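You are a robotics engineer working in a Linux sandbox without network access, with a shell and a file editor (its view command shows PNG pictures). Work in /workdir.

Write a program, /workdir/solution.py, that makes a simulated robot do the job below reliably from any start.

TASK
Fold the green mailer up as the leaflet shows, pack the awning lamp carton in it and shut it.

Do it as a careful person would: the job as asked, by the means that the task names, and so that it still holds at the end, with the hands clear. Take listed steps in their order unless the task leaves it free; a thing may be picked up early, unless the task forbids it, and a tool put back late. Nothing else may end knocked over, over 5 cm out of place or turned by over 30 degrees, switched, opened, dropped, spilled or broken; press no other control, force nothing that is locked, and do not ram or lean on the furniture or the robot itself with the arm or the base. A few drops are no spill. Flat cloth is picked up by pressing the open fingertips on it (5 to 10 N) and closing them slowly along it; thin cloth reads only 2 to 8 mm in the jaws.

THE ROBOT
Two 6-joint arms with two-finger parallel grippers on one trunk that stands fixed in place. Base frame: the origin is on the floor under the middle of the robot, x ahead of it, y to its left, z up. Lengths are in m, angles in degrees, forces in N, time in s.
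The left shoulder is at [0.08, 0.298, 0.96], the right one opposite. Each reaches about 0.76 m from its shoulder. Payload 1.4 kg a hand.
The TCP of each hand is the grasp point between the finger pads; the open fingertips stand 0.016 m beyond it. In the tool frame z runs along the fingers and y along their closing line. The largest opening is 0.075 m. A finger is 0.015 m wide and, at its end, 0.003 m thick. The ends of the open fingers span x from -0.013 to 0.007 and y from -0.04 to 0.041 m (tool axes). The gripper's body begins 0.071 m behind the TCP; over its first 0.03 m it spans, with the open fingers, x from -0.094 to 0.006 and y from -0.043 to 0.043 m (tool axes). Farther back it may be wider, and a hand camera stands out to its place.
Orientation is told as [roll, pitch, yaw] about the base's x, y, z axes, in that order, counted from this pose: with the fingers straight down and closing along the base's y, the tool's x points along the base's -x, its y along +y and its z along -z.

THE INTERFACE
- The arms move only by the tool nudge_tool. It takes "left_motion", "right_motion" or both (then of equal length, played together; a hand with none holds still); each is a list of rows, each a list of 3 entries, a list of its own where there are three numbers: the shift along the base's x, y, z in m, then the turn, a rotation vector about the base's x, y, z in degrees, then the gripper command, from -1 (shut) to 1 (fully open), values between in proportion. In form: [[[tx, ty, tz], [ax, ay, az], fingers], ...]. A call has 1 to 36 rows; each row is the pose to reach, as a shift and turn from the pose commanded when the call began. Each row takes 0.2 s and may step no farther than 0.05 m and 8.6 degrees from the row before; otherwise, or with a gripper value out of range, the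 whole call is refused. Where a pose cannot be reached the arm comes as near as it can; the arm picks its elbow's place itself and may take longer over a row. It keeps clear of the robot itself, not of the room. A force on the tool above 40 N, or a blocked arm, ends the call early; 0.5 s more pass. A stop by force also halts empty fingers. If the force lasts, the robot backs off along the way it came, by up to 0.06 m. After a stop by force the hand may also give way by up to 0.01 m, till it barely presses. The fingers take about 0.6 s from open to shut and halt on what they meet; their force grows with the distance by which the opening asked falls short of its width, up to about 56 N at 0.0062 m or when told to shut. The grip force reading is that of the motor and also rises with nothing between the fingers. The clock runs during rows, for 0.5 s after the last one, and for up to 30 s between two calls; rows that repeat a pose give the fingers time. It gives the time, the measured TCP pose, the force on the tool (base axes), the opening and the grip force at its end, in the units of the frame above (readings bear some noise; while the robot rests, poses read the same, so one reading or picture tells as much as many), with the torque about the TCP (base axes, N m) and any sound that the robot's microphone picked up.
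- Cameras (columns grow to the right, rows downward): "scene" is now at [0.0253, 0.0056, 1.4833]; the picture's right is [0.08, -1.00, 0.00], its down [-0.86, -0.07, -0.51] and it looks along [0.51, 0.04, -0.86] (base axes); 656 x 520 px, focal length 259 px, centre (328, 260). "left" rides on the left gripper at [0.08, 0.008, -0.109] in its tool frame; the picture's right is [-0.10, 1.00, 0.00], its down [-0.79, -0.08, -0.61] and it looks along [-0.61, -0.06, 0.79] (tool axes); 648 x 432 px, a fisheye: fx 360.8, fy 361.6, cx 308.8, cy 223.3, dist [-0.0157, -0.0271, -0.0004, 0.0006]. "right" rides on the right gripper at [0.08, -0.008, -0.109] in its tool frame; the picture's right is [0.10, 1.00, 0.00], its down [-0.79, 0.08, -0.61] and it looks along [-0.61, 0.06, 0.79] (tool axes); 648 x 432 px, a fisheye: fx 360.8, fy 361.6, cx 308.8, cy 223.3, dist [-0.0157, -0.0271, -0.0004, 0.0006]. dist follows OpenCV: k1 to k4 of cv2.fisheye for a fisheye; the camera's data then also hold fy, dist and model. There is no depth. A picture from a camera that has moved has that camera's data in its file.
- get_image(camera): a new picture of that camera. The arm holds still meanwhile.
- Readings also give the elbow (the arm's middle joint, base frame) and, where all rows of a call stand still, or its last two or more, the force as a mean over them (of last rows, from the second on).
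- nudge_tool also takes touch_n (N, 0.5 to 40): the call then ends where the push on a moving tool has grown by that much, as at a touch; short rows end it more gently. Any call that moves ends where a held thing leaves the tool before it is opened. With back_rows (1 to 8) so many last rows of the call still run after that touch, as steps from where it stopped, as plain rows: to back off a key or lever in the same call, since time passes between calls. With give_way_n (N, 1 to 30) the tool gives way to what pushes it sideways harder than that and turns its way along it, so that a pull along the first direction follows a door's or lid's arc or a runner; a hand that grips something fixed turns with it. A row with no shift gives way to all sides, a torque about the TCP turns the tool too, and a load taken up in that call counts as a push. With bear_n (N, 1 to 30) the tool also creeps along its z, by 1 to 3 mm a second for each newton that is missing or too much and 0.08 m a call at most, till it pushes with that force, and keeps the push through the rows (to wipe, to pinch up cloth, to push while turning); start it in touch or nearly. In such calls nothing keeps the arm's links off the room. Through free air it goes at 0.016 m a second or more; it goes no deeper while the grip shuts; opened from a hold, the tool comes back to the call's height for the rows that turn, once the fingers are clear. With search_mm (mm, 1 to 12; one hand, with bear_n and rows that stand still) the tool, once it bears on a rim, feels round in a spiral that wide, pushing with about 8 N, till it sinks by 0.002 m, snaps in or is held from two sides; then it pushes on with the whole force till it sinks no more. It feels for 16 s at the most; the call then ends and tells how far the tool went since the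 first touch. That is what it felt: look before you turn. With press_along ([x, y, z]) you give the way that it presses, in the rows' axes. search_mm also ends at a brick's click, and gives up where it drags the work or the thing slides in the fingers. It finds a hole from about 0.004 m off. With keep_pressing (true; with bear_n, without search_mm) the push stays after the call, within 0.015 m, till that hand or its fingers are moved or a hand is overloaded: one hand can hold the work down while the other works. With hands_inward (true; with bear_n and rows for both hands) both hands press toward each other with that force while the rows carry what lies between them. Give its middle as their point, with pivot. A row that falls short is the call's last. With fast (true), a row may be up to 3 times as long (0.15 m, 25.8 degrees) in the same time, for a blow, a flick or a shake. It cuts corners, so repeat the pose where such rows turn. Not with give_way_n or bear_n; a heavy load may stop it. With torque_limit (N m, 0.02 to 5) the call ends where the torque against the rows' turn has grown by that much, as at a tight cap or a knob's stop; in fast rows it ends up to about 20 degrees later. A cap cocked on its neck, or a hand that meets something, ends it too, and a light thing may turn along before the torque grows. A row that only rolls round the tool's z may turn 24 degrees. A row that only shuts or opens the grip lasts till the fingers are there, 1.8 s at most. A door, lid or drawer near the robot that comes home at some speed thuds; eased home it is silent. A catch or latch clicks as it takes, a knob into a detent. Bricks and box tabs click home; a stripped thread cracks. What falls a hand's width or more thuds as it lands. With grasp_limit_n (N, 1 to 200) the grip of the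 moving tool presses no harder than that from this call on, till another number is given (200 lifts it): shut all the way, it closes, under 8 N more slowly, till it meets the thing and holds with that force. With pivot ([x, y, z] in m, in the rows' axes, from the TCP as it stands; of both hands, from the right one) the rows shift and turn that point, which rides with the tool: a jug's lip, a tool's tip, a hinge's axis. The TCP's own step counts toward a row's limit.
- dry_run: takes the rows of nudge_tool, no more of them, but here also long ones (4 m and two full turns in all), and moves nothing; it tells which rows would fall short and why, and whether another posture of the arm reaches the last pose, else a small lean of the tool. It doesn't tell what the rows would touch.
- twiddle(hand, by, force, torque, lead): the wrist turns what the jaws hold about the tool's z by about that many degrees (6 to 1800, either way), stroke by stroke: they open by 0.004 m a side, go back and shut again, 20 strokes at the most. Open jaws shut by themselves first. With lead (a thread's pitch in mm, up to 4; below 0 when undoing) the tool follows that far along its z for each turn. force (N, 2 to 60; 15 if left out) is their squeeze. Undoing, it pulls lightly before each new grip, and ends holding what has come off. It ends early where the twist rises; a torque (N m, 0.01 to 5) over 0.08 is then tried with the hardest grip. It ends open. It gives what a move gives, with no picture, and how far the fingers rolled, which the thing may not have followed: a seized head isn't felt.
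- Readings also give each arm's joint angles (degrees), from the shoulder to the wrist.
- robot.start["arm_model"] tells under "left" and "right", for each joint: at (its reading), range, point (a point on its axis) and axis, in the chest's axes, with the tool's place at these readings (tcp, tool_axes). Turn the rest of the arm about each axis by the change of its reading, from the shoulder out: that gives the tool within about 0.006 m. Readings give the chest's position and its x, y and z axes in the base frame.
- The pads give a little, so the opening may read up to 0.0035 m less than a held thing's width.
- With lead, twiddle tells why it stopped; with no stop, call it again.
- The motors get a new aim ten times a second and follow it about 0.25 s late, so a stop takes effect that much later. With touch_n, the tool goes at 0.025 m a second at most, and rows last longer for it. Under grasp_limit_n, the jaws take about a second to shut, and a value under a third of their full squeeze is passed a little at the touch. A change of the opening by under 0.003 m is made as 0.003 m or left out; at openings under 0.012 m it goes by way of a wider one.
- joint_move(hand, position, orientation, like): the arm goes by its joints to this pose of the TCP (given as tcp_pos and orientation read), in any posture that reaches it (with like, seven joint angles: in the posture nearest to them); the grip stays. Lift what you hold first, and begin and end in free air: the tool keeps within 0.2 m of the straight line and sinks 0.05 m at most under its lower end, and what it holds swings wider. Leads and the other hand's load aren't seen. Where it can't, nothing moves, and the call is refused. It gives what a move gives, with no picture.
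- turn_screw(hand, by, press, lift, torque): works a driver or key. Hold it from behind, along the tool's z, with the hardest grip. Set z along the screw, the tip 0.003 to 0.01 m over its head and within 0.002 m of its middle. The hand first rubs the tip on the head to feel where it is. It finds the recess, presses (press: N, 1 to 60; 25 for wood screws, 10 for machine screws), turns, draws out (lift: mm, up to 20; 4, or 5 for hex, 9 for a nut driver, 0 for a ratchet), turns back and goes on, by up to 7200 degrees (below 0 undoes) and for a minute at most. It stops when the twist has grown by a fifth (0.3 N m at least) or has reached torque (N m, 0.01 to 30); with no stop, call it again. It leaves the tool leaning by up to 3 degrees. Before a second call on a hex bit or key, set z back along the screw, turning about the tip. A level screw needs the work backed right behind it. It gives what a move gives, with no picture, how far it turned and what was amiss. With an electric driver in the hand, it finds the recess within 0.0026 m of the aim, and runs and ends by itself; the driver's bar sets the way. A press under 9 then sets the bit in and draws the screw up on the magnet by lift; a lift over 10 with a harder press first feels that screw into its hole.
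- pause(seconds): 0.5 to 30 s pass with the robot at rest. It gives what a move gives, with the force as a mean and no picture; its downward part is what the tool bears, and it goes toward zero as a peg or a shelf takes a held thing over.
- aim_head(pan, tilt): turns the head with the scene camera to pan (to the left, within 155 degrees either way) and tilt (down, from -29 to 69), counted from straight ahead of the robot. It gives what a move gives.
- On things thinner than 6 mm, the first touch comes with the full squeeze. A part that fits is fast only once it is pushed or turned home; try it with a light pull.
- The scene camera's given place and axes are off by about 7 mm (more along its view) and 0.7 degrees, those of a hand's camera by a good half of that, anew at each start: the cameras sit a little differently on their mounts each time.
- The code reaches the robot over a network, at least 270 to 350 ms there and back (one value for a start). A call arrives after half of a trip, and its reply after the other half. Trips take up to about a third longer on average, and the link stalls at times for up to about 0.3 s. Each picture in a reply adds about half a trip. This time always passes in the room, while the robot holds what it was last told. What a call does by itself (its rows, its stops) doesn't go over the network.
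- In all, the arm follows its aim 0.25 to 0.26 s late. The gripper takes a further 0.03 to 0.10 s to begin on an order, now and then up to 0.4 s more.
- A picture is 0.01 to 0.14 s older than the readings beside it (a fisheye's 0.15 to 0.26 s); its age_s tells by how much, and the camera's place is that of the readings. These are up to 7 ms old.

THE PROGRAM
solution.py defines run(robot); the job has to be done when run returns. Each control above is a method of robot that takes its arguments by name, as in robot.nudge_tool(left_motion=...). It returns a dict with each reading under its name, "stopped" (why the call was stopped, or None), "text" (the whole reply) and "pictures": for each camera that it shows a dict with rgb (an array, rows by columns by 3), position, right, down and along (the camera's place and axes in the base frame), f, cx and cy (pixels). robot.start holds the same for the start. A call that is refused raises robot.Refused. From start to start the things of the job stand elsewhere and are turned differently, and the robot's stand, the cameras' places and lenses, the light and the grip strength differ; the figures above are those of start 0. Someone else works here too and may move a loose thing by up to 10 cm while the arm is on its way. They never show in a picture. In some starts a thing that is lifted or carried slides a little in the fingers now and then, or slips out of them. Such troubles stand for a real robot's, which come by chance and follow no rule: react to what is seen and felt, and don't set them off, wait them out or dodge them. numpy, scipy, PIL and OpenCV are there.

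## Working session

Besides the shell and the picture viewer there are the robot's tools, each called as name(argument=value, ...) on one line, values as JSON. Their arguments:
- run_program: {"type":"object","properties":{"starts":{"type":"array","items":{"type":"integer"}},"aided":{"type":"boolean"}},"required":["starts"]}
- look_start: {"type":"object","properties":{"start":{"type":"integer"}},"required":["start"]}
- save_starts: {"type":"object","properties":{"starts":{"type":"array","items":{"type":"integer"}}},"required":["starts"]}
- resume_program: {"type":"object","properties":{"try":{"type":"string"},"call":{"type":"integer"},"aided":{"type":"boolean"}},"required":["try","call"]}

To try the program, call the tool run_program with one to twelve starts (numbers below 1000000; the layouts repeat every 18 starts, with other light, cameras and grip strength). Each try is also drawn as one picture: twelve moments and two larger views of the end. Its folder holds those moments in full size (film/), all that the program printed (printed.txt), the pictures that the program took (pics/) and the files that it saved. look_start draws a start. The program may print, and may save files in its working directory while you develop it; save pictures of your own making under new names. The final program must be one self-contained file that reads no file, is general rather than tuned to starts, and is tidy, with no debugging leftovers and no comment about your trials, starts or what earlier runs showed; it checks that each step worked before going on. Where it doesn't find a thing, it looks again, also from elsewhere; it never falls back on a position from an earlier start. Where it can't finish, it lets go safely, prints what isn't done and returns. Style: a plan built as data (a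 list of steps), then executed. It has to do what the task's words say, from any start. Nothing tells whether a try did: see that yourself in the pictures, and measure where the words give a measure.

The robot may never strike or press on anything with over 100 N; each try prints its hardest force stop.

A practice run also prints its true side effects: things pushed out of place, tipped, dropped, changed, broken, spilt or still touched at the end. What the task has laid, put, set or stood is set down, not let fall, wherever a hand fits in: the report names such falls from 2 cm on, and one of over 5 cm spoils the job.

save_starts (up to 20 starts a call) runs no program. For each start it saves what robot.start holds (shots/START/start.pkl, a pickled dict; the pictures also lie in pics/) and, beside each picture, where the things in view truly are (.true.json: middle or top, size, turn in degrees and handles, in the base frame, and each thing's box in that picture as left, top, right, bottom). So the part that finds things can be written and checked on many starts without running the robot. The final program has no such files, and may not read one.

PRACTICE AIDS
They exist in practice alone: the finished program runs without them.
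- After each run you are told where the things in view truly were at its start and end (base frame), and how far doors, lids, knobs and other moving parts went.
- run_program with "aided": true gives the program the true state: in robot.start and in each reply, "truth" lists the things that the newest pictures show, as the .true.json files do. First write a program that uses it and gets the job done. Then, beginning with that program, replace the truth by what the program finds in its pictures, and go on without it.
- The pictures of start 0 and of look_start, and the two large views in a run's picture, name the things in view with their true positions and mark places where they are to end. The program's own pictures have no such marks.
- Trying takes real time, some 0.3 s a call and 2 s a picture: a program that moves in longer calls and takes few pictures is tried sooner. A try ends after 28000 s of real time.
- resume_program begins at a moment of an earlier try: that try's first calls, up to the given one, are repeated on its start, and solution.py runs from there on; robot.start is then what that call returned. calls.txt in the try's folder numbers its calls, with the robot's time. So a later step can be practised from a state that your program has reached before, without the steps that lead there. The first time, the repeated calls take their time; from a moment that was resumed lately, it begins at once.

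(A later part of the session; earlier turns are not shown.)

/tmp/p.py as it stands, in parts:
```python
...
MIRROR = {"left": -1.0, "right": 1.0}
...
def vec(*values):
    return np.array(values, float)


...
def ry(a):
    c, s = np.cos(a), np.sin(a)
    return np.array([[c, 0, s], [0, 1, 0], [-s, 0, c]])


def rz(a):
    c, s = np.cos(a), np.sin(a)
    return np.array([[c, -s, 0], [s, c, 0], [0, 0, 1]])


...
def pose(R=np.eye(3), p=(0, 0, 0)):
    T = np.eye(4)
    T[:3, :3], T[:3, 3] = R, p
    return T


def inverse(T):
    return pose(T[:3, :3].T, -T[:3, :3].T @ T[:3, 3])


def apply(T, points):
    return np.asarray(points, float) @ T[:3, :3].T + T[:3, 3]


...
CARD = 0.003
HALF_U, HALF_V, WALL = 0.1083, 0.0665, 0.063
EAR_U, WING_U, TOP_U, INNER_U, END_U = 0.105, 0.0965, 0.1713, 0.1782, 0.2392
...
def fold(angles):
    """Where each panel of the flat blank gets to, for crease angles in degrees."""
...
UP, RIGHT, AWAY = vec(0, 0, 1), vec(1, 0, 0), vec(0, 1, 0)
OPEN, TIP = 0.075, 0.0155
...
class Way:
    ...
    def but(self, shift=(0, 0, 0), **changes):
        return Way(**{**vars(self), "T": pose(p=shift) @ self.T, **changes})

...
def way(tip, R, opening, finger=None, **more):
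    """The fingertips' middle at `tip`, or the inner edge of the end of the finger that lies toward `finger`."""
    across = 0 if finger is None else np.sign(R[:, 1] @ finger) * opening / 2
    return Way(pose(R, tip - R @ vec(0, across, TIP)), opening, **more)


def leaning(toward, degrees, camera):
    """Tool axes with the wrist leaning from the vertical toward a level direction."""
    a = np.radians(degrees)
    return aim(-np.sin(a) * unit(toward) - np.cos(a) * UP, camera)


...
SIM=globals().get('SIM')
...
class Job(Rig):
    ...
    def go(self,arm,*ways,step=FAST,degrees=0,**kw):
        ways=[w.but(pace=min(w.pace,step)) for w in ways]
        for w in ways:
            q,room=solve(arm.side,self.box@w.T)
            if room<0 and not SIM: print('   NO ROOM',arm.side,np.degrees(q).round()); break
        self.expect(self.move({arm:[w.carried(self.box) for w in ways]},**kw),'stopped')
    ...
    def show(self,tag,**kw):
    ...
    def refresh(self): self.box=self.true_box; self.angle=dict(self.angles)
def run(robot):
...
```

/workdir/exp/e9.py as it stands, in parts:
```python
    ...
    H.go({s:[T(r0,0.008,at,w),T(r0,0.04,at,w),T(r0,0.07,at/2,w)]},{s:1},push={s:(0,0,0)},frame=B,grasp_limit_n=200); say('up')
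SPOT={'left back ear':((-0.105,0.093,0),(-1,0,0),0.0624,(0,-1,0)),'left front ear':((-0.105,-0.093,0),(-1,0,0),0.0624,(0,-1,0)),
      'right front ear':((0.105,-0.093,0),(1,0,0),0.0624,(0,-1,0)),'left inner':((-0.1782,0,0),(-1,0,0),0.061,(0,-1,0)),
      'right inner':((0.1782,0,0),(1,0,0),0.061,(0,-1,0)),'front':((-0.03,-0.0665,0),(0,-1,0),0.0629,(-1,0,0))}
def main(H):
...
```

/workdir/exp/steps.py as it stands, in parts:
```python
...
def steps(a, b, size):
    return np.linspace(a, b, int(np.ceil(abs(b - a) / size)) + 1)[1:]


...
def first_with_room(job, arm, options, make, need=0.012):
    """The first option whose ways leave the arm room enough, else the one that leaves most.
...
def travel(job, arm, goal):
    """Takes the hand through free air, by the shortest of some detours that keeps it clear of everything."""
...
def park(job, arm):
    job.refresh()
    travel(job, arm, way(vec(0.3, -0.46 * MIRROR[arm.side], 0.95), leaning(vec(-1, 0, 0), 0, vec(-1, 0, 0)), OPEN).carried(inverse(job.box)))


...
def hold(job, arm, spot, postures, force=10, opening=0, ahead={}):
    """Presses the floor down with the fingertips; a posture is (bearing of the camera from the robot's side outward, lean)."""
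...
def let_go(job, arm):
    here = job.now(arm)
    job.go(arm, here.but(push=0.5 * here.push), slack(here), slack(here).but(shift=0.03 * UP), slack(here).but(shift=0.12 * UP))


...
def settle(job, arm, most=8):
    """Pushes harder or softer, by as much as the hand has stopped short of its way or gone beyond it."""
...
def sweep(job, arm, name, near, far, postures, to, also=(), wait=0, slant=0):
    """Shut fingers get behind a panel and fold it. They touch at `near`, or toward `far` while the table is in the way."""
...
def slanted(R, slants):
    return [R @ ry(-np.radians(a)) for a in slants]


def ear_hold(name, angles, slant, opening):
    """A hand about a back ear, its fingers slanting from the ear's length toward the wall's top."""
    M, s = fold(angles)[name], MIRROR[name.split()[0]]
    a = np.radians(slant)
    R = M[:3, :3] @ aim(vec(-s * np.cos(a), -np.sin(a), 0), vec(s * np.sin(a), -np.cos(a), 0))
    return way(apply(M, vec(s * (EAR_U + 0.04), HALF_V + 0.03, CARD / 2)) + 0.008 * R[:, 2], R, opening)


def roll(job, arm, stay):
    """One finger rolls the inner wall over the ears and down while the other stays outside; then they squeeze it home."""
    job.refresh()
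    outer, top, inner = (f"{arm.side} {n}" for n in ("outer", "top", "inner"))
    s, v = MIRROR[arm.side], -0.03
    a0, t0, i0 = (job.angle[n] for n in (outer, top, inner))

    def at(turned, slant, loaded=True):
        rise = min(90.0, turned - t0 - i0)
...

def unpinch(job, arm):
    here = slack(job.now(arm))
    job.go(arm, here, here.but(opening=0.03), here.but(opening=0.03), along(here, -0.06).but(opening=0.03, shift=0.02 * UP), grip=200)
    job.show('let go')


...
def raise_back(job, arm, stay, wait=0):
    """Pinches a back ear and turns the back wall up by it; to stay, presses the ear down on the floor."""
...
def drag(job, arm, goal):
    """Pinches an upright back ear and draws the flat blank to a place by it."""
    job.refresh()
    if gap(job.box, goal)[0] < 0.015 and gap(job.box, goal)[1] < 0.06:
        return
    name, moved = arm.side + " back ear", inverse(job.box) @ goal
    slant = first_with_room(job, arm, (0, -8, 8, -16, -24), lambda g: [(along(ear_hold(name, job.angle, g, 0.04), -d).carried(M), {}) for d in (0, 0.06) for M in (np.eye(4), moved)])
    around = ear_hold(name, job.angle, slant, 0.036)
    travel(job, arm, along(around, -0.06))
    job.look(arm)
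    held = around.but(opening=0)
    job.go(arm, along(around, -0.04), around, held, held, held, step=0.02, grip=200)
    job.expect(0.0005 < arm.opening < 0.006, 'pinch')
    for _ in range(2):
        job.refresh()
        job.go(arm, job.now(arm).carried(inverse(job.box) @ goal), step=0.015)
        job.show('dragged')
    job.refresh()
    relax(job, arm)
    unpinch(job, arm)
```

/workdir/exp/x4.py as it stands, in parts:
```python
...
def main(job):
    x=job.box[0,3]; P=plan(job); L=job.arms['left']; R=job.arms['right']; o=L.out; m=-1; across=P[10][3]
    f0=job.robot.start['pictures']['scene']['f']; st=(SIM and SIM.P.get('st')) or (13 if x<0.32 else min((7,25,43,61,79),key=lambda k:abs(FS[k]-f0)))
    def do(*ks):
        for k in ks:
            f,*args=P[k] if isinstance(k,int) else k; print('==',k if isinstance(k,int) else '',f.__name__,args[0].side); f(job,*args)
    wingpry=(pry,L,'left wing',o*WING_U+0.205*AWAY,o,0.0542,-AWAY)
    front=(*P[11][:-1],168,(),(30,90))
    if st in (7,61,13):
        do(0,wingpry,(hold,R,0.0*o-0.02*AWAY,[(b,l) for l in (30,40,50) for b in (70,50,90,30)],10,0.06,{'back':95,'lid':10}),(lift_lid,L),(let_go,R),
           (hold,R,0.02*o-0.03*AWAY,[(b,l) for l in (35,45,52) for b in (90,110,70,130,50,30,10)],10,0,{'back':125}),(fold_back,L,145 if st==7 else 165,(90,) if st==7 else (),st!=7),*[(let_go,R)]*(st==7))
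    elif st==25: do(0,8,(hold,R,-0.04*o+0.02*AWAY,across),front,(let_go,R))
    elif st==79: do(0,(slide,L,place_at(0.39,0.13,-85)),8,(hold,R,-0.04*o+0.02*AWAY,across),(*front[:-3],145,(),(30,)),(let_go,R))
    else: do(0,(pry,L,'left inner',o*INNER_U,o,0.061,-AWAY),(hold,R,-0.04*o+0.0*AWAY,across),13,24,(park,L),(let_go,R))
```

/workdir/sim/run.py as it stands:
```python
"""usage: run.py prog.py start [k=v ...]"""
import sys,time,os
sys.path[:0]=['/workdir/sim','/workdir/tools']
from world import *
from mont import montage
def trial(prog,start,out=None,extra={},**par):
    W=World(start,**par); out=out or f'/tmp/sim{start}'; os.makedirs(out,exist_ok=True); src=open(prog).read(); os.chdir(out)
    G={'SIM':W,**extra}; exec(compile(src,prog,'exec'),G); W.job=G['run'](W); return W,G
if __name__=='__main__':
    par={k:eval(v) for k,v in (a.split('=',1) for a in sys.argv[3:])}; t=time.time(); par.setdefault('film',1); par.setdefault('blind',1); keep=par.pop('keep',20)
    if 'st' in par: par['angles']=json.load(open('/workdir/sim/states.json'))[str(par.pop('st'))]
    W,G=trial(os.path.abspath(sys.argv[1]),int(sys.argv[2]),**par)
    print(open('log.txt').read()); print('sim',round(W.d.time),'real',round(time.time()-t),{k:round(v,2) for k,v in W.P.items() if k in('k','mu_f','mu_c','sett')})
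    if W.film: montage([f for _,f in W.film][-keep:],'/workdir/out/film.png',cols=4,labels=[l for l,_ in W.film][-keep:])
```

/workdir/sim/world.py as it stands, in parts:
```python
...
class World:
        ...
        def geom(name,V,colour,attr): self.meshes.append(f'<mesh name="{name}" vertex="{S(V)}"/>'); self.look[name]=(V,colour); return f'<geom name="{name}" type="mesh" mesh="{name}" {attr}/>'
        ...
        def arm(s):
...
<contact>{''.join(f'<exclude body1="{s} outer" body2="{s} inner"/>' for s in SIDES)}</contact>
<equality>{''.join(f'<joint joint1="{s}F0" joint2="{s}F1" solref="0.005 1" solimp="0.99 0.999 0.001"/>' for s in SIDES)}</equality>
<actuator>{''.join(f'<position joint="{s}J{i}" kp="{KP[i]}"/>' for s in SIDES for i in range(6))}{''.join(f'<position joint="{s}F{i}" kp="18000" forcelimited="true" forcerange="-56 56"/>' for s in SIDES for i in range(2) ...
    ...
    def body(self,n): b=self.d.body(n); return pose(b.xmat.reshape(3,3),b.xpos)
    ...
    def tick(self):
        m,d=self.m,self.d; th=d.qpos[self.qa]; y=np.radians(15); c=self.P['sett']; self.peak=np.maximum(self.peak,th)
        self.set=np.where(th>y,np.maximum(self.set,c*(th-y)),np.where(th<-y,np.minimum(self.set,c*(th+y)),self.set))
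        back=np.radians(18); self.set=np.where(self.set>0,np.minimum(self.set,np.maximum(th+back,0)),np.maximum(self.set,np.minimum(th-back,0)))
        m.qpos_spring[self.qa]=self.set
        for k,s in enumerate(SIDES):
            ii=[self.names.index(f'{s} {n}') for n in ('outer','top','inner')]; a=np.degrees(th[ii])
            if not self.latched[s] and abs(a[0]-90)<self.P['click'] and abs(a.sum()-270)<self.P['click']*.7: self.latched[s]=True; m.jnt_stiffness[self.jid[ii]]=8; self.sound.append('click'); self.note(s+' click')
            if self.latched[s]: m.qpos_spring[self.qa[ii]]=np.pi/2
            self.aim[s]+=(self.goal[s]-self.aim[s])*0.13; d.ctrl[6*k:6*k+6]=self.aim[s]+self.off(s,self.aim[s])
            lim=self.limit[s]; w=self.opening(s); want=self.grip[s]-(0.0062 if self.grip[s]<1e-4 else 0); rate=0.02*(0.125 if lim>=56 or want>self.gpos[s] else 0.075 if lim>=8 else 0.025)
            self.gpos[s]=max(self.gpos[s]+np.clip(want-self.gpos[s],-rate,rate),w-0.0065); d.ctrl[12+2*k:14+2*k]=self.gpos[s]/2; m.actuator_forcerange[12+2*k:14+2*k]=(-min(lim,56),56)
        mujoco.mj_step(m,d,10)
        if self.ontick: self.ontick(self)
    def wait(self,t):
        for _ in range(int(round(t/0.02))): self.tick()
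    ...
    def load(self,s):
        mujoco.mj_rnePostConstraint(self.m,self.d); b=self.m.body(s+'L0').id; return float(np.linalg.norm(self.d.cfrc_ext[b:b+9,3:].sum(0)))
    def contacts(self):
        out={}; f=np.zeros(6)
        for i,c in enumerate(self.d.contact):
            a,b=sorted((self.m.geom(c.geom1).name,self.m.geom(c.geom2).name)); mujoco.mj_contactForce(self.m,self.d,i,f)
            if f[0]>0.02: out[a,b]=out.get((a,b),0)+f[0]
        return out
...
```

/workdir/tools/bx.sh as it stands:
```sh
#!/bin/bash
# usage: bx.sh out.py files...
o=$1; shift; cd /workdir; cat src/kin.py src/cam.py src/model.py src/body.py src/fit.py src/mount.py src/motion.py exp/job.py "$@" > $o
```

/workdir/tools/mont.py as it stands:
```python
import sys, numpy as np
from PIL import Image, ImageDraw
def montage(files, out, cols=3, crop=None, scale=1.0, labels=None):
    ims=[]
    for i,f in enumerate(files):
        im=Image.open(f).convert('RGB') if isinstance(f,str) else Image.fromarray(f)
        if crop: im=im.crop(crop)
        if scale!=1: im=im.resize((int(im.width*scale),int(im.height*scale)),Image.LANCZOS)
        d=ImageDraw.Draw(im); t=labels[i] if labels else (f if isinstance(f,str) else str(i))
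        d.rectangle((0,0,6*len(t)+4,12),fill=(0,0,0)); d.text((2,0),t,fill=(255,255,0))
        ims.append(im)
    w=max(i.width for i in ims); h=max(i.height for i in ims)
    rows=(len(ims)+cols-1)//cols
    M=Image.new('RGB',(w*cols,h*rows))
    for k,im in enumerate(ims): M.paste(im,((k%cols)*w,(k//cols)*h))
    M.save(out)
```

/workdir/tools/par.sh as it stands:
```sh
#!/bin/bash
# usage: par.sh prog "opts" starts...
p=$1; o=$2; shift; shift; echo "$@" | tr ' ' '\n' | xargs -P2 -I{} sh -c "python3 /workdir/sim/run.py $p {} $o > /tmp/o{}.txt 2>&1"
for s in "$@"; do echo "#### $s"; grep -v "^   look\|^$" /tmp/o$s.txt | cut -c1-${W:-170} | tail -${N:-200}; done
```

```bash
cd /workdir && python3 - <<'E'
import json
S=json.load(open('sim/states.json'))
for f in (64,74,84): S[str(f)]={'back':48,'front':f,'left back ear':80,'right back ear':92,'left front ear':90,'right front ear':90,'right inner':14,'left inner':14}
json.dump(S,open('sim/states.json','w'))
s=open('exp/steps.py').read()
s=s.replace("def ear_hold(name, angles, slant, opening):","def ear_hold(name, angles, slant, opening, deep=0.0):")
s=s.replace("HALF_V + 0.03, CARD / 2)) + 0.008 * R[:, 2], R, opening)","HALF_V + 0.03, CARD / 2)) + (0.008 + deep) * R[:, 2], R, opening)")
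open('exp/steps.py','w').write(s)
E
cat > /tmp/e.py <<'E'
def main(job):
    L,R=job.arms['left'],job.arms['right']; park(job,R); park(job,L); a=R; g=1
    hold(job,L,0.03*L.out-0.015*AWAY,[(b,l) for l in (25,35,45) for b in (90,70,50,30)])
    sweep(job,a,a.side+' outer',(g*0.158,-0.01),(g*0.238,-0.01),slanted(leaning(a.out,40,-AWAY),range(8,41,4)),92,(a.side+' top',a.side+' inner'))
    let_go(job,L); raise_back(job,L,True); roll(job,R,True); unpinch(job,L); job.show('end')
E
tools/bx.sh /tmp/p.py exp/steps.py /tmp/e.py; for v in 74 84; do tools/par.sh /tmp/p.py "film=0 st=$v place=[0.41,0.17,-93] noslip=4" 13 7  | grep -v "holds\|started\|^sim\|look\|of 12\|stroke" | cut -c1-150; done
```

```text
#### 13
[9] swept 23s @408,178,-94 l[-27,-15,5]w0 r[110,-8,71]w0 front=76 back=38 RFE=98 RBE=114 RO=67 RT=65 RI=40
[10] left 26s @407,177,-95 l[-27,-15,5]w0 r[205,-3,100]w0 back=44 lid=-3 RFE=89 RBE=90 RO=17 RT=38 RI=23
   option 6 of 10 0.01
[14] pinched 36s @412,180,-95 l[-110,60,45]w2 r[209,-8,101]w0 
[15] stands 39s @428,165,-88 tilt(3, 6) l[-125,36,30]w2 r[190,-48,101]w0 back=92 LBE=58
   option 3 of 7 0.013
[18] over 46s @436,172,-88 tilt(3, 3) l[-123,35,32]w2 r[103,-29,76]w53 RFE=105 RBE=93 RO=52 RT=72 RI=42
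[19] half 49s @435,173,-88 tilt(3, 4) l[-123,34,32]w2 r[119,-29,59]w39 RFE=87 RO=39
[20] squeezed 52s @438,173,-87 tilt(3, 4) l[-124,34,33]w2 r[141,-28,47]w22 front=85 RFE=56 RO=12 RT=81
[22] let go 55s @436,224,-90 l[-89,-22,82]w30 r[170,-26,40]w2 front=74 back=43 LBE=74 RFE=66 RO=0 RT=58 RI=32
[22] end 55s @436,224,-90 l[-89,-22,82]w30 r[170,-26,40]w2 
#### 7
[9] swept 25s @408,171,-95 l[-29,-15,6]w0 r[101,-7,72]w0 back=46 RFE=98 RBE=111 RO=90 RT=57 RI=10
[10] left 28s @406,171,-96 l[-28,-14,6]w0 r[198,-4,100]w0 back=43 RFE=92 RBE=94 RO=30 RT=52 RI=16
   option 6 of 10 0.01
[14] pinched 38s @408,182,-98 tilt(1, 2) l[-109,61,45]w2 r[209,1,101]w0 lid=-4 LBE=84 RT=50
[15] stands 41s @405,172,-97 tilt(1, 2) l[-119,33,27]w2 r[199,0,101]w0 back=92 lid=-1 LBE=66
   option 2 of 7 0.013
[18] over 48s @407,176,-99 tilt(1, 1) l[-118,33,29]w2 r[83,-34,82]w53 RFE=99 RO=89 RT=60 RI=12
[19] half 50s @409,176,-99 tilt(2, 2) l[-118,33,30]w2 r[87,-35,72]w39 lid=-6 RT=54 RI=36 RW=4
[20] squeezed 53s @411,176,-98 tilt(3, 3) l[-118,33,31]w2 r[90,-35,74]w0 RFE=104 RI=28
[22] let go 56s @410,177,-98 l[-134,-7,93]w30 r[88,-32,73]w0 back=76 LBE=78 RBE=100 RO=92 RI=31
[22] end 56s @410,177,-98 l[-134,-7,93]w30 r[88,-32,73]w0 
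#### 13
[9] swept 24s @408,171,-94 l[-28,-15,6]w0 r[102,-7,72]w0 RBE=112 RO=89 RT=58 RI=11
[10] left 26s @406,171,-95 l[-28,-14,6]w0 r[198,-3,101]w0 RBE=94 RO=30 RT=53 RI=16
   option 6 of 10 0.014
[14] pinched 37s @411,174,-95 tilt(1, 1) l[-112,60,45]w1 r[201,-7,102]w0 lid=-3 RT=50
   TEXT 15 stopped in row 10 (left hand): force 39 N, lag 0.024
[15] FAILED stopped 40s @415,164,-92 tilt(1, 2) l[-123,39,31]w1 r[191,-24,102]w0 back=84 lid=-0 LBE=61
#### 7
[9] swept 25s @408,171,-95 l[-29,-15,6]w0 r[101,-8,72]w0 RBE=113 RO=90 RT=58 RI=10
[10] left 28s @406,171,-96 l[-28,-14,6]w0 r[198,-4,100]w0 RBE=94 RO=29 RT=53 RI=16
   option 6 of 10 0.014
[14] pinched 38s @410,180,-97 tilt(1, 1) l[-109,61,45]w1 r[208,-2,101]w0 lid=-4
[15] stands 41s @409,169,-95 tilt(2, 4) l[-120,34,27]w2 r[196,-9,101]w0 back=92 LBE=65
   option 2 of 7 0.013
[18] over 48s @413,175,-97 tilt(2, 2) l[-119,33,30]w2 r[83,-32,82]w53 RO=89 RT=63
[19] half 50s @413,179,-96 tilt(1, 1) l[-119,33,28]w2 r[104,-31,67]w39 RO=73 RT=80 RI=29
[20] squeezed 53s @416,179,-96 tilt(2, 2) l[-118,34,30]w2 r[105,-32,69]w0 RO=86 RT=88 RI=15
[22] let go 56s @415,181,-94 l[-130,-2,93]w30 r[102,-30,69]w0 back=82 LBE=78 RO=89 RT=82
[22] end 56s @415,181,-94 l[-130,-2,93]w30 r[102,-30,69]w0 
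```

```bash
cd /workdir && python3 - <<'E'
s=open('sim/world.py').read()
s=s.replace("""        m.qpos_spring[self.qa]=self.set
""","""        m.qpos_spring[self.qa]=self.set
        for n,a in self.P.get('pin',{}).items(): i=self.names.index(n); m.qpos_spring[self.qa[i]]=np.radians(a); m.jnt_stiffness[self.jid[i]]=6
""")
s=s.replace("<equality>{","<equality>{'<weld body1=\"floor\" solref=\"0.01 1\"/>' if P.get('weld') else ''}{")
s=s.replace("""        if self.ontick: self.ontick(self)""","""        if self.ontick: self.ontick(self)
        if getattr(self,'cut',None) and round(d.time/0.02)%self.cut[0]==0: self.section(*self.cut[1:])""")
s+='''    def section(self,axis,centre,sides,names,scale=900):
        """cross-section sketch: axis 0 = u-z, 1 = v-z"""
        B=self.body('floor'); B=inverse(pose(rz(np.arctan2(B[1,0],B[0,0])),(B[0,3],B[1,3],.74))); w,h=190,170; img=np.full((h,w,3),255,np.uint8)
        def px(P): return np.column_stack([(P[:,axis]-centre)*scale+w/2,h-8-P[:,2]*scale])
        def draw(V,c): cv2.polylines(img,[cv2.convexHull(np.int32(px(V)*8))],True,c,1,cv2.LINE_AA,3)
        cv2.line(img,(0,h-8),(w,h-8),(150,110,60))
        for n in names: draw(apply(B@self.body(n),self.look[n][0]),(0,130,0) if 'ear' not in n else (230,150,0))
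        for s in sides:
            for k in range(1,8):
                g=self.m.geom(f'{s}{k}'); draw(apply(B@self.body(self.m.body(g.bodyid[0]).name),self.look[g.name][0]),(0,0,0))
            a=self.job_.arms[s] if hasattr(self,'job_') else None
        C=self.contacts(); t=[f"{a.replace('right','R').replace('left','L')[:9]}|{b.replace('right','R').replace('left','L')[:9]} {f:.0f}" for (a,b),f in sorted(C.items(),key=lambda x:-x[1]) if f>0.8 and 'table' not in (a,b)][:3]
        for i,x in enumerate([f'{self.d.time:.1f}']+t): cv2.putText(img,x,(2,9+10*i),cv2.FONT_HERSHEY_PLAIN,0.75,(200,0,0))
        self.cuts=getattr(self,'cuts',[])+[img]
'''
open('sim/world.py','w').write(s)
s=open('sim/run.py').read()
s+="""    if getattr(W,'cuts',None): montage(W.cuts[-35:],'/workdir/out/cut.png',cols=7,labels=['']*35)
"""
open('sim/run.py','w').write(s)
import json
S=json.load(open('sim/states.json'))
S['r']={'back':90,'front':90,'left back ear':90,'right back ear':90,'left front ear':90,'right front ear':90,'right outer':30,'right top':52,'right inner':16,'left outer':30,'left top':52,'left inner':16}
json.dump(S,open('sim/states.json','w'))
E
sed -i "s/d.text((2,0),t,fill=(255,255,0))/d.text((2,0),t,fill=(255,255,0))/; s/d.rectangle((0,0,6\*len(t)+4,12),fill=(0,0,0))/t and d.rectangle((0,0,6*len(t)+4,12),fill=(0,0,0))/" tools/mont.py
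cat > /tmp/e.py <<'E'
def main(job):
    L,R=job.arms['left'],job.arms['right']; park(job,R); park(job,L); a=job.arms[SIM.P.get('arm','right')]; s=a.side
    look=job.look
    def lk(arm): look(arm); SIM.cut=(18,0,MIRROR[s]*0.125,[s],['floor']+[s+n for n in (' outer',' top',' inner',' front ear',' back ear')])
    job.look=lk
    roll(job,a,True)
E
tools/bx.sh /tmp/p.py exp/steps.py /tmp/e.py; python3 sim/run.py /tmp/p.py 7 film=0 "st='r'" "place=[0.41,0.17,-93]" noslip=4 weld=1 "pin={'front':90,'back':90}" | cut -c1-150
```

```text
   option 2 of 7 0.013
[5] over 13s @412,171,-93 r[82,-31,79]w53 front=90 back=90 LFE=90 LBE=90 LO=30 LT=52 LI=16 RFE=90 RBE=90 RO=90 RT=61 RI=18
[6] half 16s @415,172,-92 r[91,-31,69]w39 RO=86 RT=73 RI=24
[7] squeezed 19s @419,173,-93 tilt(1, 0) r[99,-30,68]w0 lid=-3 RO=90 RT=88 RI=18

sim 20 real 1 {'k': 1.18, 'mu_f': 0.97, 'mu_c': 0.57, 'sett': 0.57}
```

View /workdir/out/cut.png

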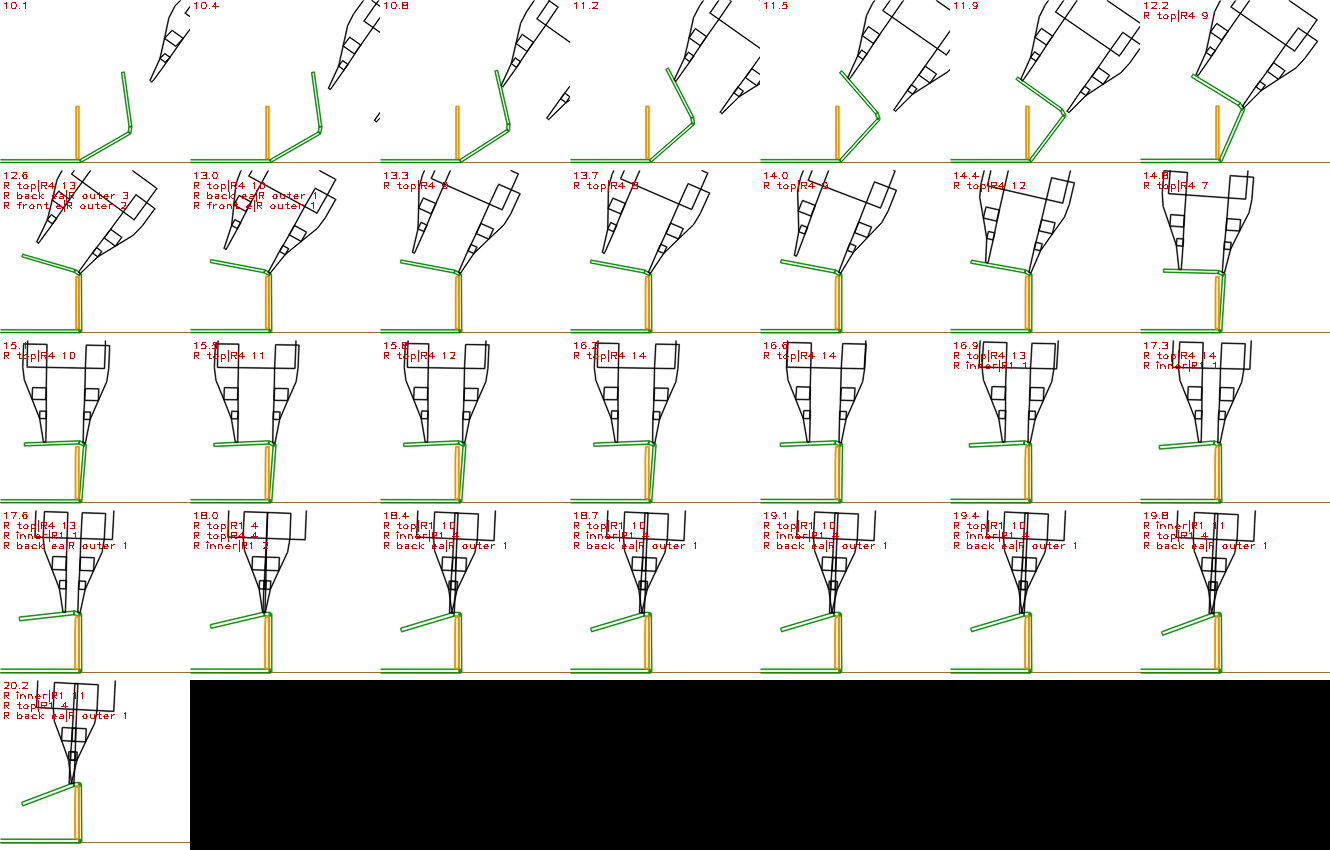

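```bash
cd /workdir && python3 - <<'E'
s=open('exp/steps.py').read()
a=s.index("def roll(job"); b=s.index("def unpinch")
s=s[:a]+'''def roll(job, arm, stay, v=-0.01):
    """One finger rolls the inner wall over the ears and down while the other stays outside; then they squeeze it home."""
    job.refresh()
    outer, top, inner = (f"{arm.side} {n}" for n in ("outer", "top", "inner"))
    s = MIRROR[arm.side]
    a0, t0, i0 = (job.angle[n] for n in (outer, top, inner))
    start = a0 + t0 + i0

    def angles(turned):
        rise = np.interp(turned, (start, 165, 190), (a0, 75, 90))
        share = (turned - rise - t0 - i0) / (180 - t0 - i0)
        return {outer: rise, top: t0 + share * (90 - t0), inner: i0 + share * (90 - i0)}

    def at(turned, slant, loaded=True):
        placed = fold(angles(turned))
        tip, normal = apply(placed[inner], vec(s * (INNER_U + 0.044), v, 0)), placed[inner][:3, 2]
        lean = np.interp(turned, (170, 200, 235), (50, 25, 0))
        opening = OPEN if turned < 175 else min(OPEN, (HALF_U + CARD / 2 - s * tip[0]) / np.cos(np.radians(lean)))
        push = np.interp(turned, (60, 180, 225, 270), (0.8, 2.2, 2.2, 2)) * loaded * (normal if turned < 180 else -UP)
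        return way(tip, leaning(arm.out, lean, -AWAY) @ ry(-np.radians(slant)), opening, -arm.out, push=push)

    slant = first_with_room(job, arm, range(6, 35, 4), lambda g: [(at(a, g), angles(a)) for a in (start, 170, 200, 235, 270)])
    first = at(start, slant, False)
    travel(job, arm, first.but(shift=0.03 * arm.out + 0.01 * UP))
    job.look(arm)
    job.go(arm, first.but(shift=0.02 * arm.out), first, *[at(a, slant) for a in steps(start, 180, 7)], step=0.015, grip=20)
    settle(job, arm)
    job.show('over')
    job.go(arm, *[at(a, slant) for a in steps(180, 225, 6)], step=0.015)
    job.show('half')
    job.go(arm, *[at(a, slant) for a in steps(225, 270, 6)], *[at(270, slant).but(opening=0)] * 3, step=0.015)
    job.show('squeezed')
    job.go(arm, at(270, slant).but(opening=0, push=-3 * UP), grip=200)
    if not stay:
        unpinch(job, arm)


'''+s[b:]
open('exp/steps.py','w').write(s)
E
tools/bx.sh /tmp/p.py exp/steps.py /tmp/e.py; python3 sim/run.py /tmp/p.py 7 film=0 "st='r'" "place=[0.41,0.17,-93]" noslip=4 weld=1 "pin={'front':90,'back':90}" | cut -c1-150
```

```text
   option 4 of 8 0.014
[5] over 14s @410,172,-93 r[98,-11,45]w60 front=90 back=90 LFE=90 LBE=90 LO=30 LT=52 LI=16 RFE=102 RBE=102 RO=66 RT=66 RI=51
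[6] half 16s @406,176,-93 tilt(1, 1) r[88,-11,43]w50 lid=3 RFE=109 RBE=108 RO=85 RT=29 RI=97
   TEXT 7 click
[7] squeezed 20s @413,174,-92 r[105,-8,31]w9 lid=-3 RFE=90 RBE=90 RO=89 RT=90 RI=90

sim 21 real 2 {'k': 1.18, 'mu_f': 0.97, 'mu_c': 0.57, 'sett': 0.57}
```

View /workdir/out/cut.png

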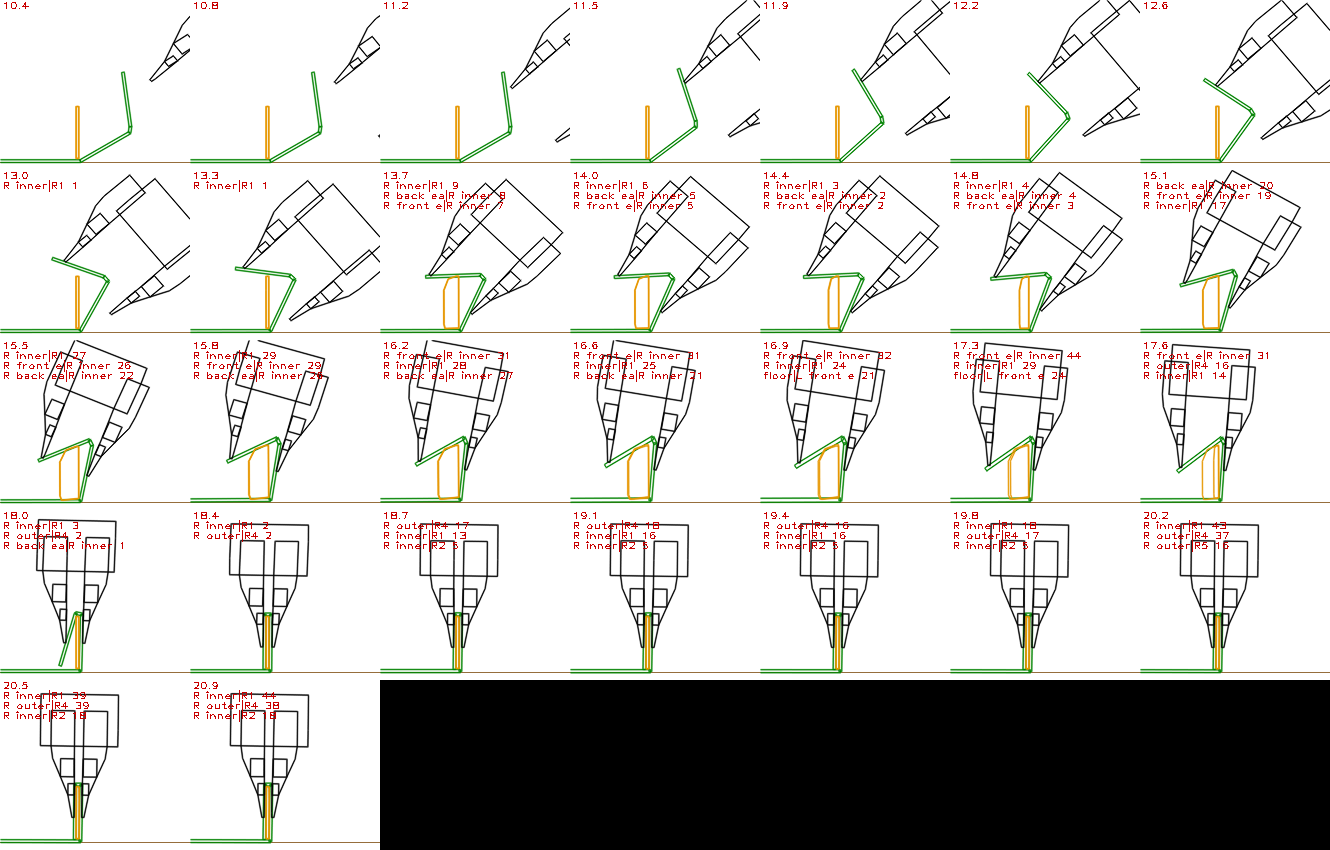

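```bash
cd /workdir && python3 - <<'E'
s=open('exp/steps.py').read()
a=s.index("    def angles(turned):"); b=s.index("    slant = first_with_room(job, arm, range(6, 35, 4)")
s=s[:a]+'''    def angles(turned):
        rise = np.interp(turned, (start, 140, 158, 178), (a0, 55, 72, 91))
        share = (turned - rise - t0 - i0) / (180 - t0 - i0)
        return {outer: rise, top: t0 + share * (90 - t0), inner: i0 + share * (90 - i0)}

    def at(turned, slant, loaded=True):
        placed = fold(angles(turned))
        tip, normal = apply(placed[inner], vec(s * (INNER_U + 0.044), v, 0)), placed[inner][:3, 2]
        R = leaning(arm.out, np.interp(turned, (140, 158, 178, 205, 235), (55, 48, 30, 18, 0)), -AWAY) @ ry(-np.radians(slant))
        across = R[:, 1] * np.sign(R[:, 1] @ arm.out)
        opening = min(OPEN, -apply(inverse(placed[outer]), tip)[2] / min(-1e-3, placed[outer][:3, 2] @ across))
        inward, down = (np.interp(turned, (start, 140, 178, 225, 270), f) for f in ((0.3, 1.2, 2.5, 1, 0), (0, 0.3, 0.8, 1.8, 2)))
        return way(tip, R, opening, -arm.out, push=-loaded * (inward * arm.out + down * UP))

'''+s[b:]
s=s.replace("steps(start, 180, 7)], step=0.015, grip=20)","steps(start, 178, 7)], step=0.015, grip=20)").replace("steps(180, 225, 6)","steps(178, 225, 6)")
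open('exp/steps.py','w').write(s)
E
tools/bx.sh /tmp/p.py exp/steps.py /tmp/e.py; python3 sim/run.py /tmp/p.py 7 film=0 "st='r'" "place=[0.41,0.17,-93]" noslip=4 weld=1 "pin={'front':90,'back':90}" | cut -c1-150
```

```text
   option 4 of 8 0.014
   settle 5.8 mm 2.6 + 2.1 N
[6] over 16s @411,173,-93 r[83,-10,85]w60 front=90 back=90 lid=3 LFE=90 LBE=90 LO=30 LT=52 LI=16 RFE=90 RBE=90 RO=91 RT=58 RI=18
[7] half 18s @411,173,-93 r[87,-10,71]w41 RT=64 RI=21
[8] squeezed 21s @412,173,-93 r[100,-8,68]w0 RT=90 RI=17

sim 22 real 2 {'k': 1.18, 'mu_f': 0.97, 'mu_c': 0.57, 'sett': 0.57}
```

View /workdir/out/cut.png

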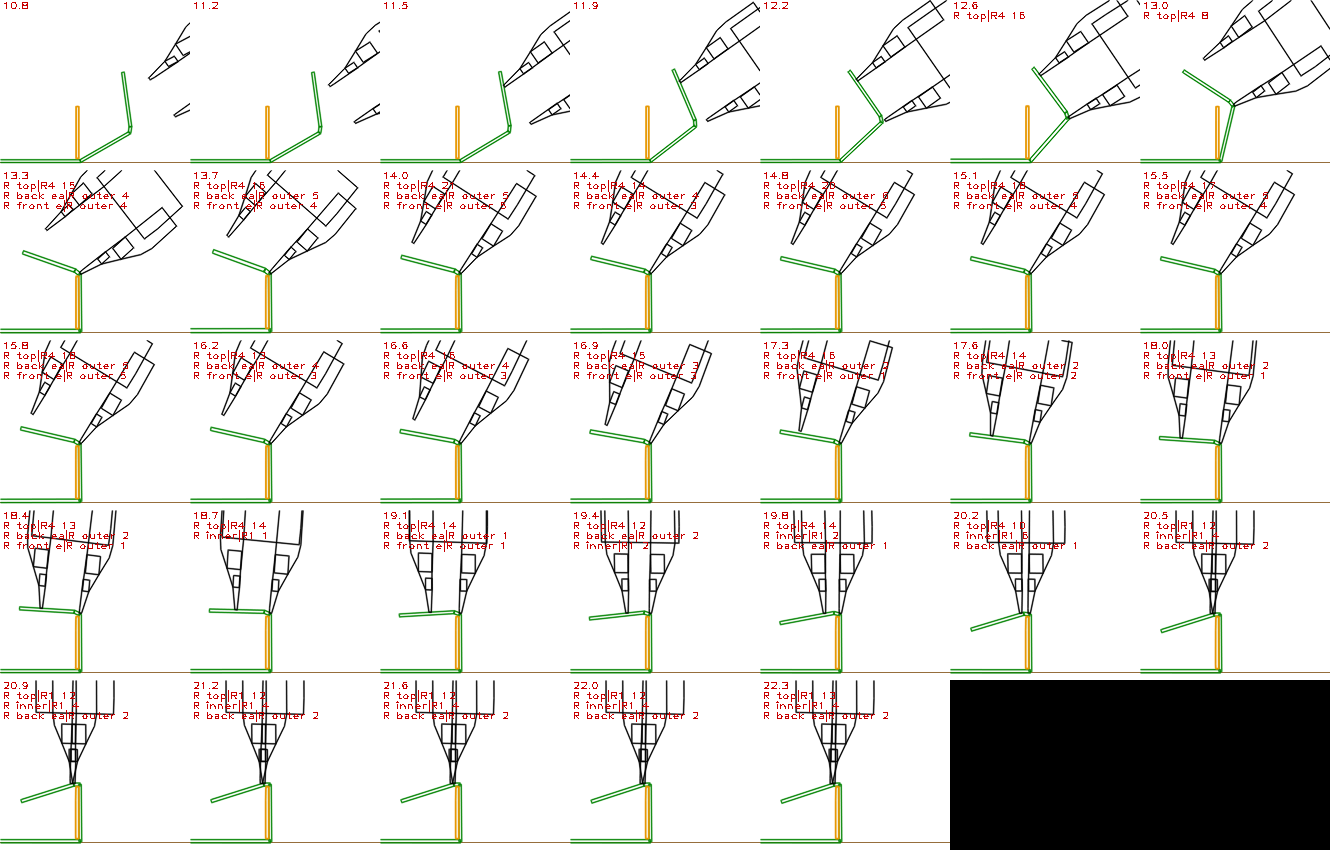

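```bash
cd /workdir && python3 - <<'E'
s=open('exp/steps.py').read()
s=s.replace("""placed[outer][:3, 2] @ across))
""","""placed[outer][:3, 2] @ across))
        opening = np.interp(turned, (145, 165), (OPEN, opening))
""")
open('exp/steps.py','w').write(s)
E
tools/bx.sh /tmp/p.py exp/steps.py /tmp/e.py; python3 sim/run.py /tmp/p.py 7 film=0 "st='r'" "place=[0.41,0.17,-93]" noslip=4 weld=1 "pin={'front':90,'back':90}" | cut -c1-150
```

```text
   option 4 of 8 0.014
[5] over 14s @410,173,-93 r[86,-10,58]w60 front=90 back=90 LFE=90 LBE=90 LO=30 LT=52 LI=16 RFE=90 RBE=90 RO=88 RT=63 RI=26
[6] half 17s @410,174,-93 r[89,-10,43]w41 RT=84 RI=42
   TEXT 7 click
[7] squeezed 20s @418,169,-93 r[105,-7,28]w9 RT=90 RI=90

sim 21 real 2 {'k': 1.18, 'mu_f': 0.97, 'mu_c': 0.57, 'sett': 0.57}
```

View /workdir/out/cut.png

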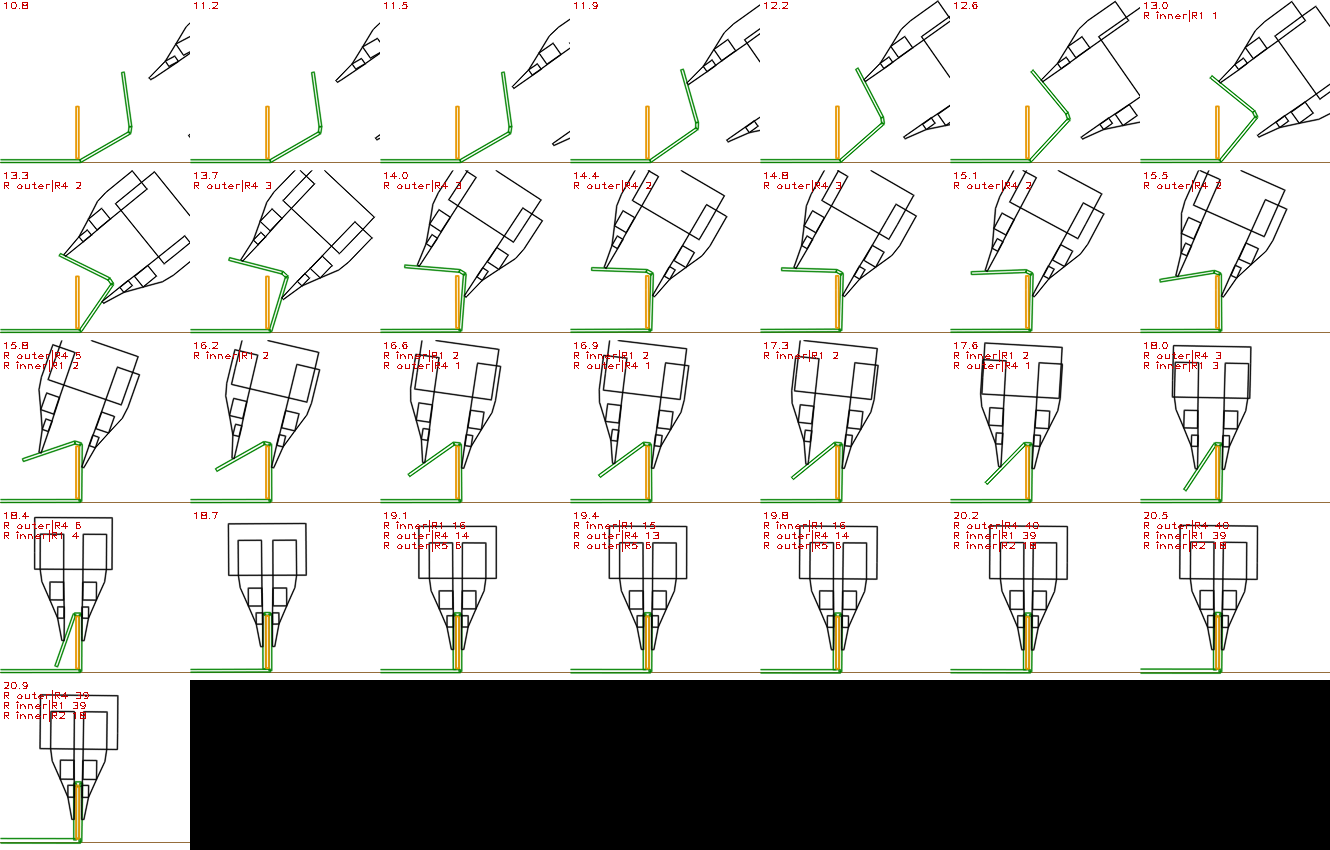

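```bash
cd /workdir && python3 - <<'E'
import json
S=json.load(open('sim/states.json'))
for f in (55,64,74,84):
    for b in (48,65,75,90): S[f'r{f}_{b}']={**S['r'],'front':f,'back':b,'left outer':0,'left top':0}
json.dump(S,open('sim/states.json','w'))
E
for c in "55_90" "64_90" "74_90" "84_90" "84_75" "84_65" "84_48"; do for s in 7 9; do ( p="{}"; [[ $c == *_90 ]] && p="{'back':90}"; python3 sim/run.py /tmp/p.py $s film=0 "st='r$c'" "place=[0.41,0.17,-93]" noslip=4 weld=1 "pin=$p" > /tmp/o$s.txt ) & done; wait; for s in 7 9; do echo "$c $s: $(grep 'half\|squeezed\|FAIL' /tmp/o$s.txt | cut -d' ' -f2,5- | tr '\n' ';')"; done; done
```

```text
55_90 7: half r[84,-10,62]w51 front=68 RFE=143 RO=91 RT=59 RI=38;squeezed r[87,-11,61]w45 front=74 lid=-3 RFE=156 RI=43;
55_90 9: half r[84,-9,59]w50 front=74 RFE=154 RO=91 RT=63 RI=37;squeezed r[106,-4,28]w9 front=49 RFE=117 RT=90 RI=90;
64_90 7: half r[84,-10,60]w51 front=79 RFE=149 RO=91 RT=58 RI=42;squeezed r[89,-10,60]w43 RFE=162 RT=63;
64_90 9: half r[84,-9,58]w52 front=87 RFE=163 RO=90 RT=58 RI=44;squeezed r[87,-9,61]w50 RFE=168 RT=50 RI=54;
74_90 7: half r[86,-10,57]w45 RFE=111 RO=91 RT=32 RI=75;squeezed tilt(1, 0) r[86,-10,62]w45 front=73 lid=-4 RFE=114 RT=28;
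74_90 9: half r[84,-9,57]w50 front=88 RFE=144 RO=91 RT=61 RI=42;squeezed tilt(1, 0) r[89,-9,61]w48 front=92 RFE=157 RO=87 RT=52 RI=55;
84_90 7: half r[89,-10,43]w41 RT=84 RI=42;squeezed r[105,-7,31]w9 RT=90 RI=90;
84_90 9: half r[91,-9,37]w41 RO=88 RT=86 RI=47;squeezed r[106,-8,20]w9 RT=90 RI=90;
84_75 7: half r[81,-10,56]w49 back=81 RFE=124 RBE=131 RO=96 RT=45 RI=55;squeezed r[82,-10,58]w47 front=80 lid=-4 RFE=129 RBE=117 RT=37 RI=64;
84_75 9: half r[84,-10,56]w50 back=89 RFE=100 RBE=145 RO=92 RT=55 RI=48;squeezed r[87,-11,58]w45 back=92 lid=-3 RFE=92 RI=53;
84_65 7: half r[82,-10,57]w52 back=85 lid=2 RFE=112 RBE=164 RO=93 RT=55 RI=45;squeezed r[86,-10,59]w50 lid=-2 RFE=92 RBE=160 RO=89 RT=50 RI=54;
84_65 9: half r[84,-10,57]w51 back=86 lid=2 RFE=97 RBE=164 RO=91 RT=55 RI=46;squeezed r[88,-9,60]w49 back=90 RFE=92 RO=87 RI=52;
84_48 7: half r[80,-9,57]w51 back=61 lid=0 RFE=124 RBE=148 RO=96 RI=33;squeezed r[80,-10,59]w49 front=80 back=67 lid=-5 RFE=130 RT=46 RI=50;
84_48 9: half r[81,-10,57]w50 back=64 RFE=122 RBE=150 RO=95 RI=33;squeezed r[81,-10,59]w48 back=69 lid=-4 RFE=127 RT=52 RI=45;
```

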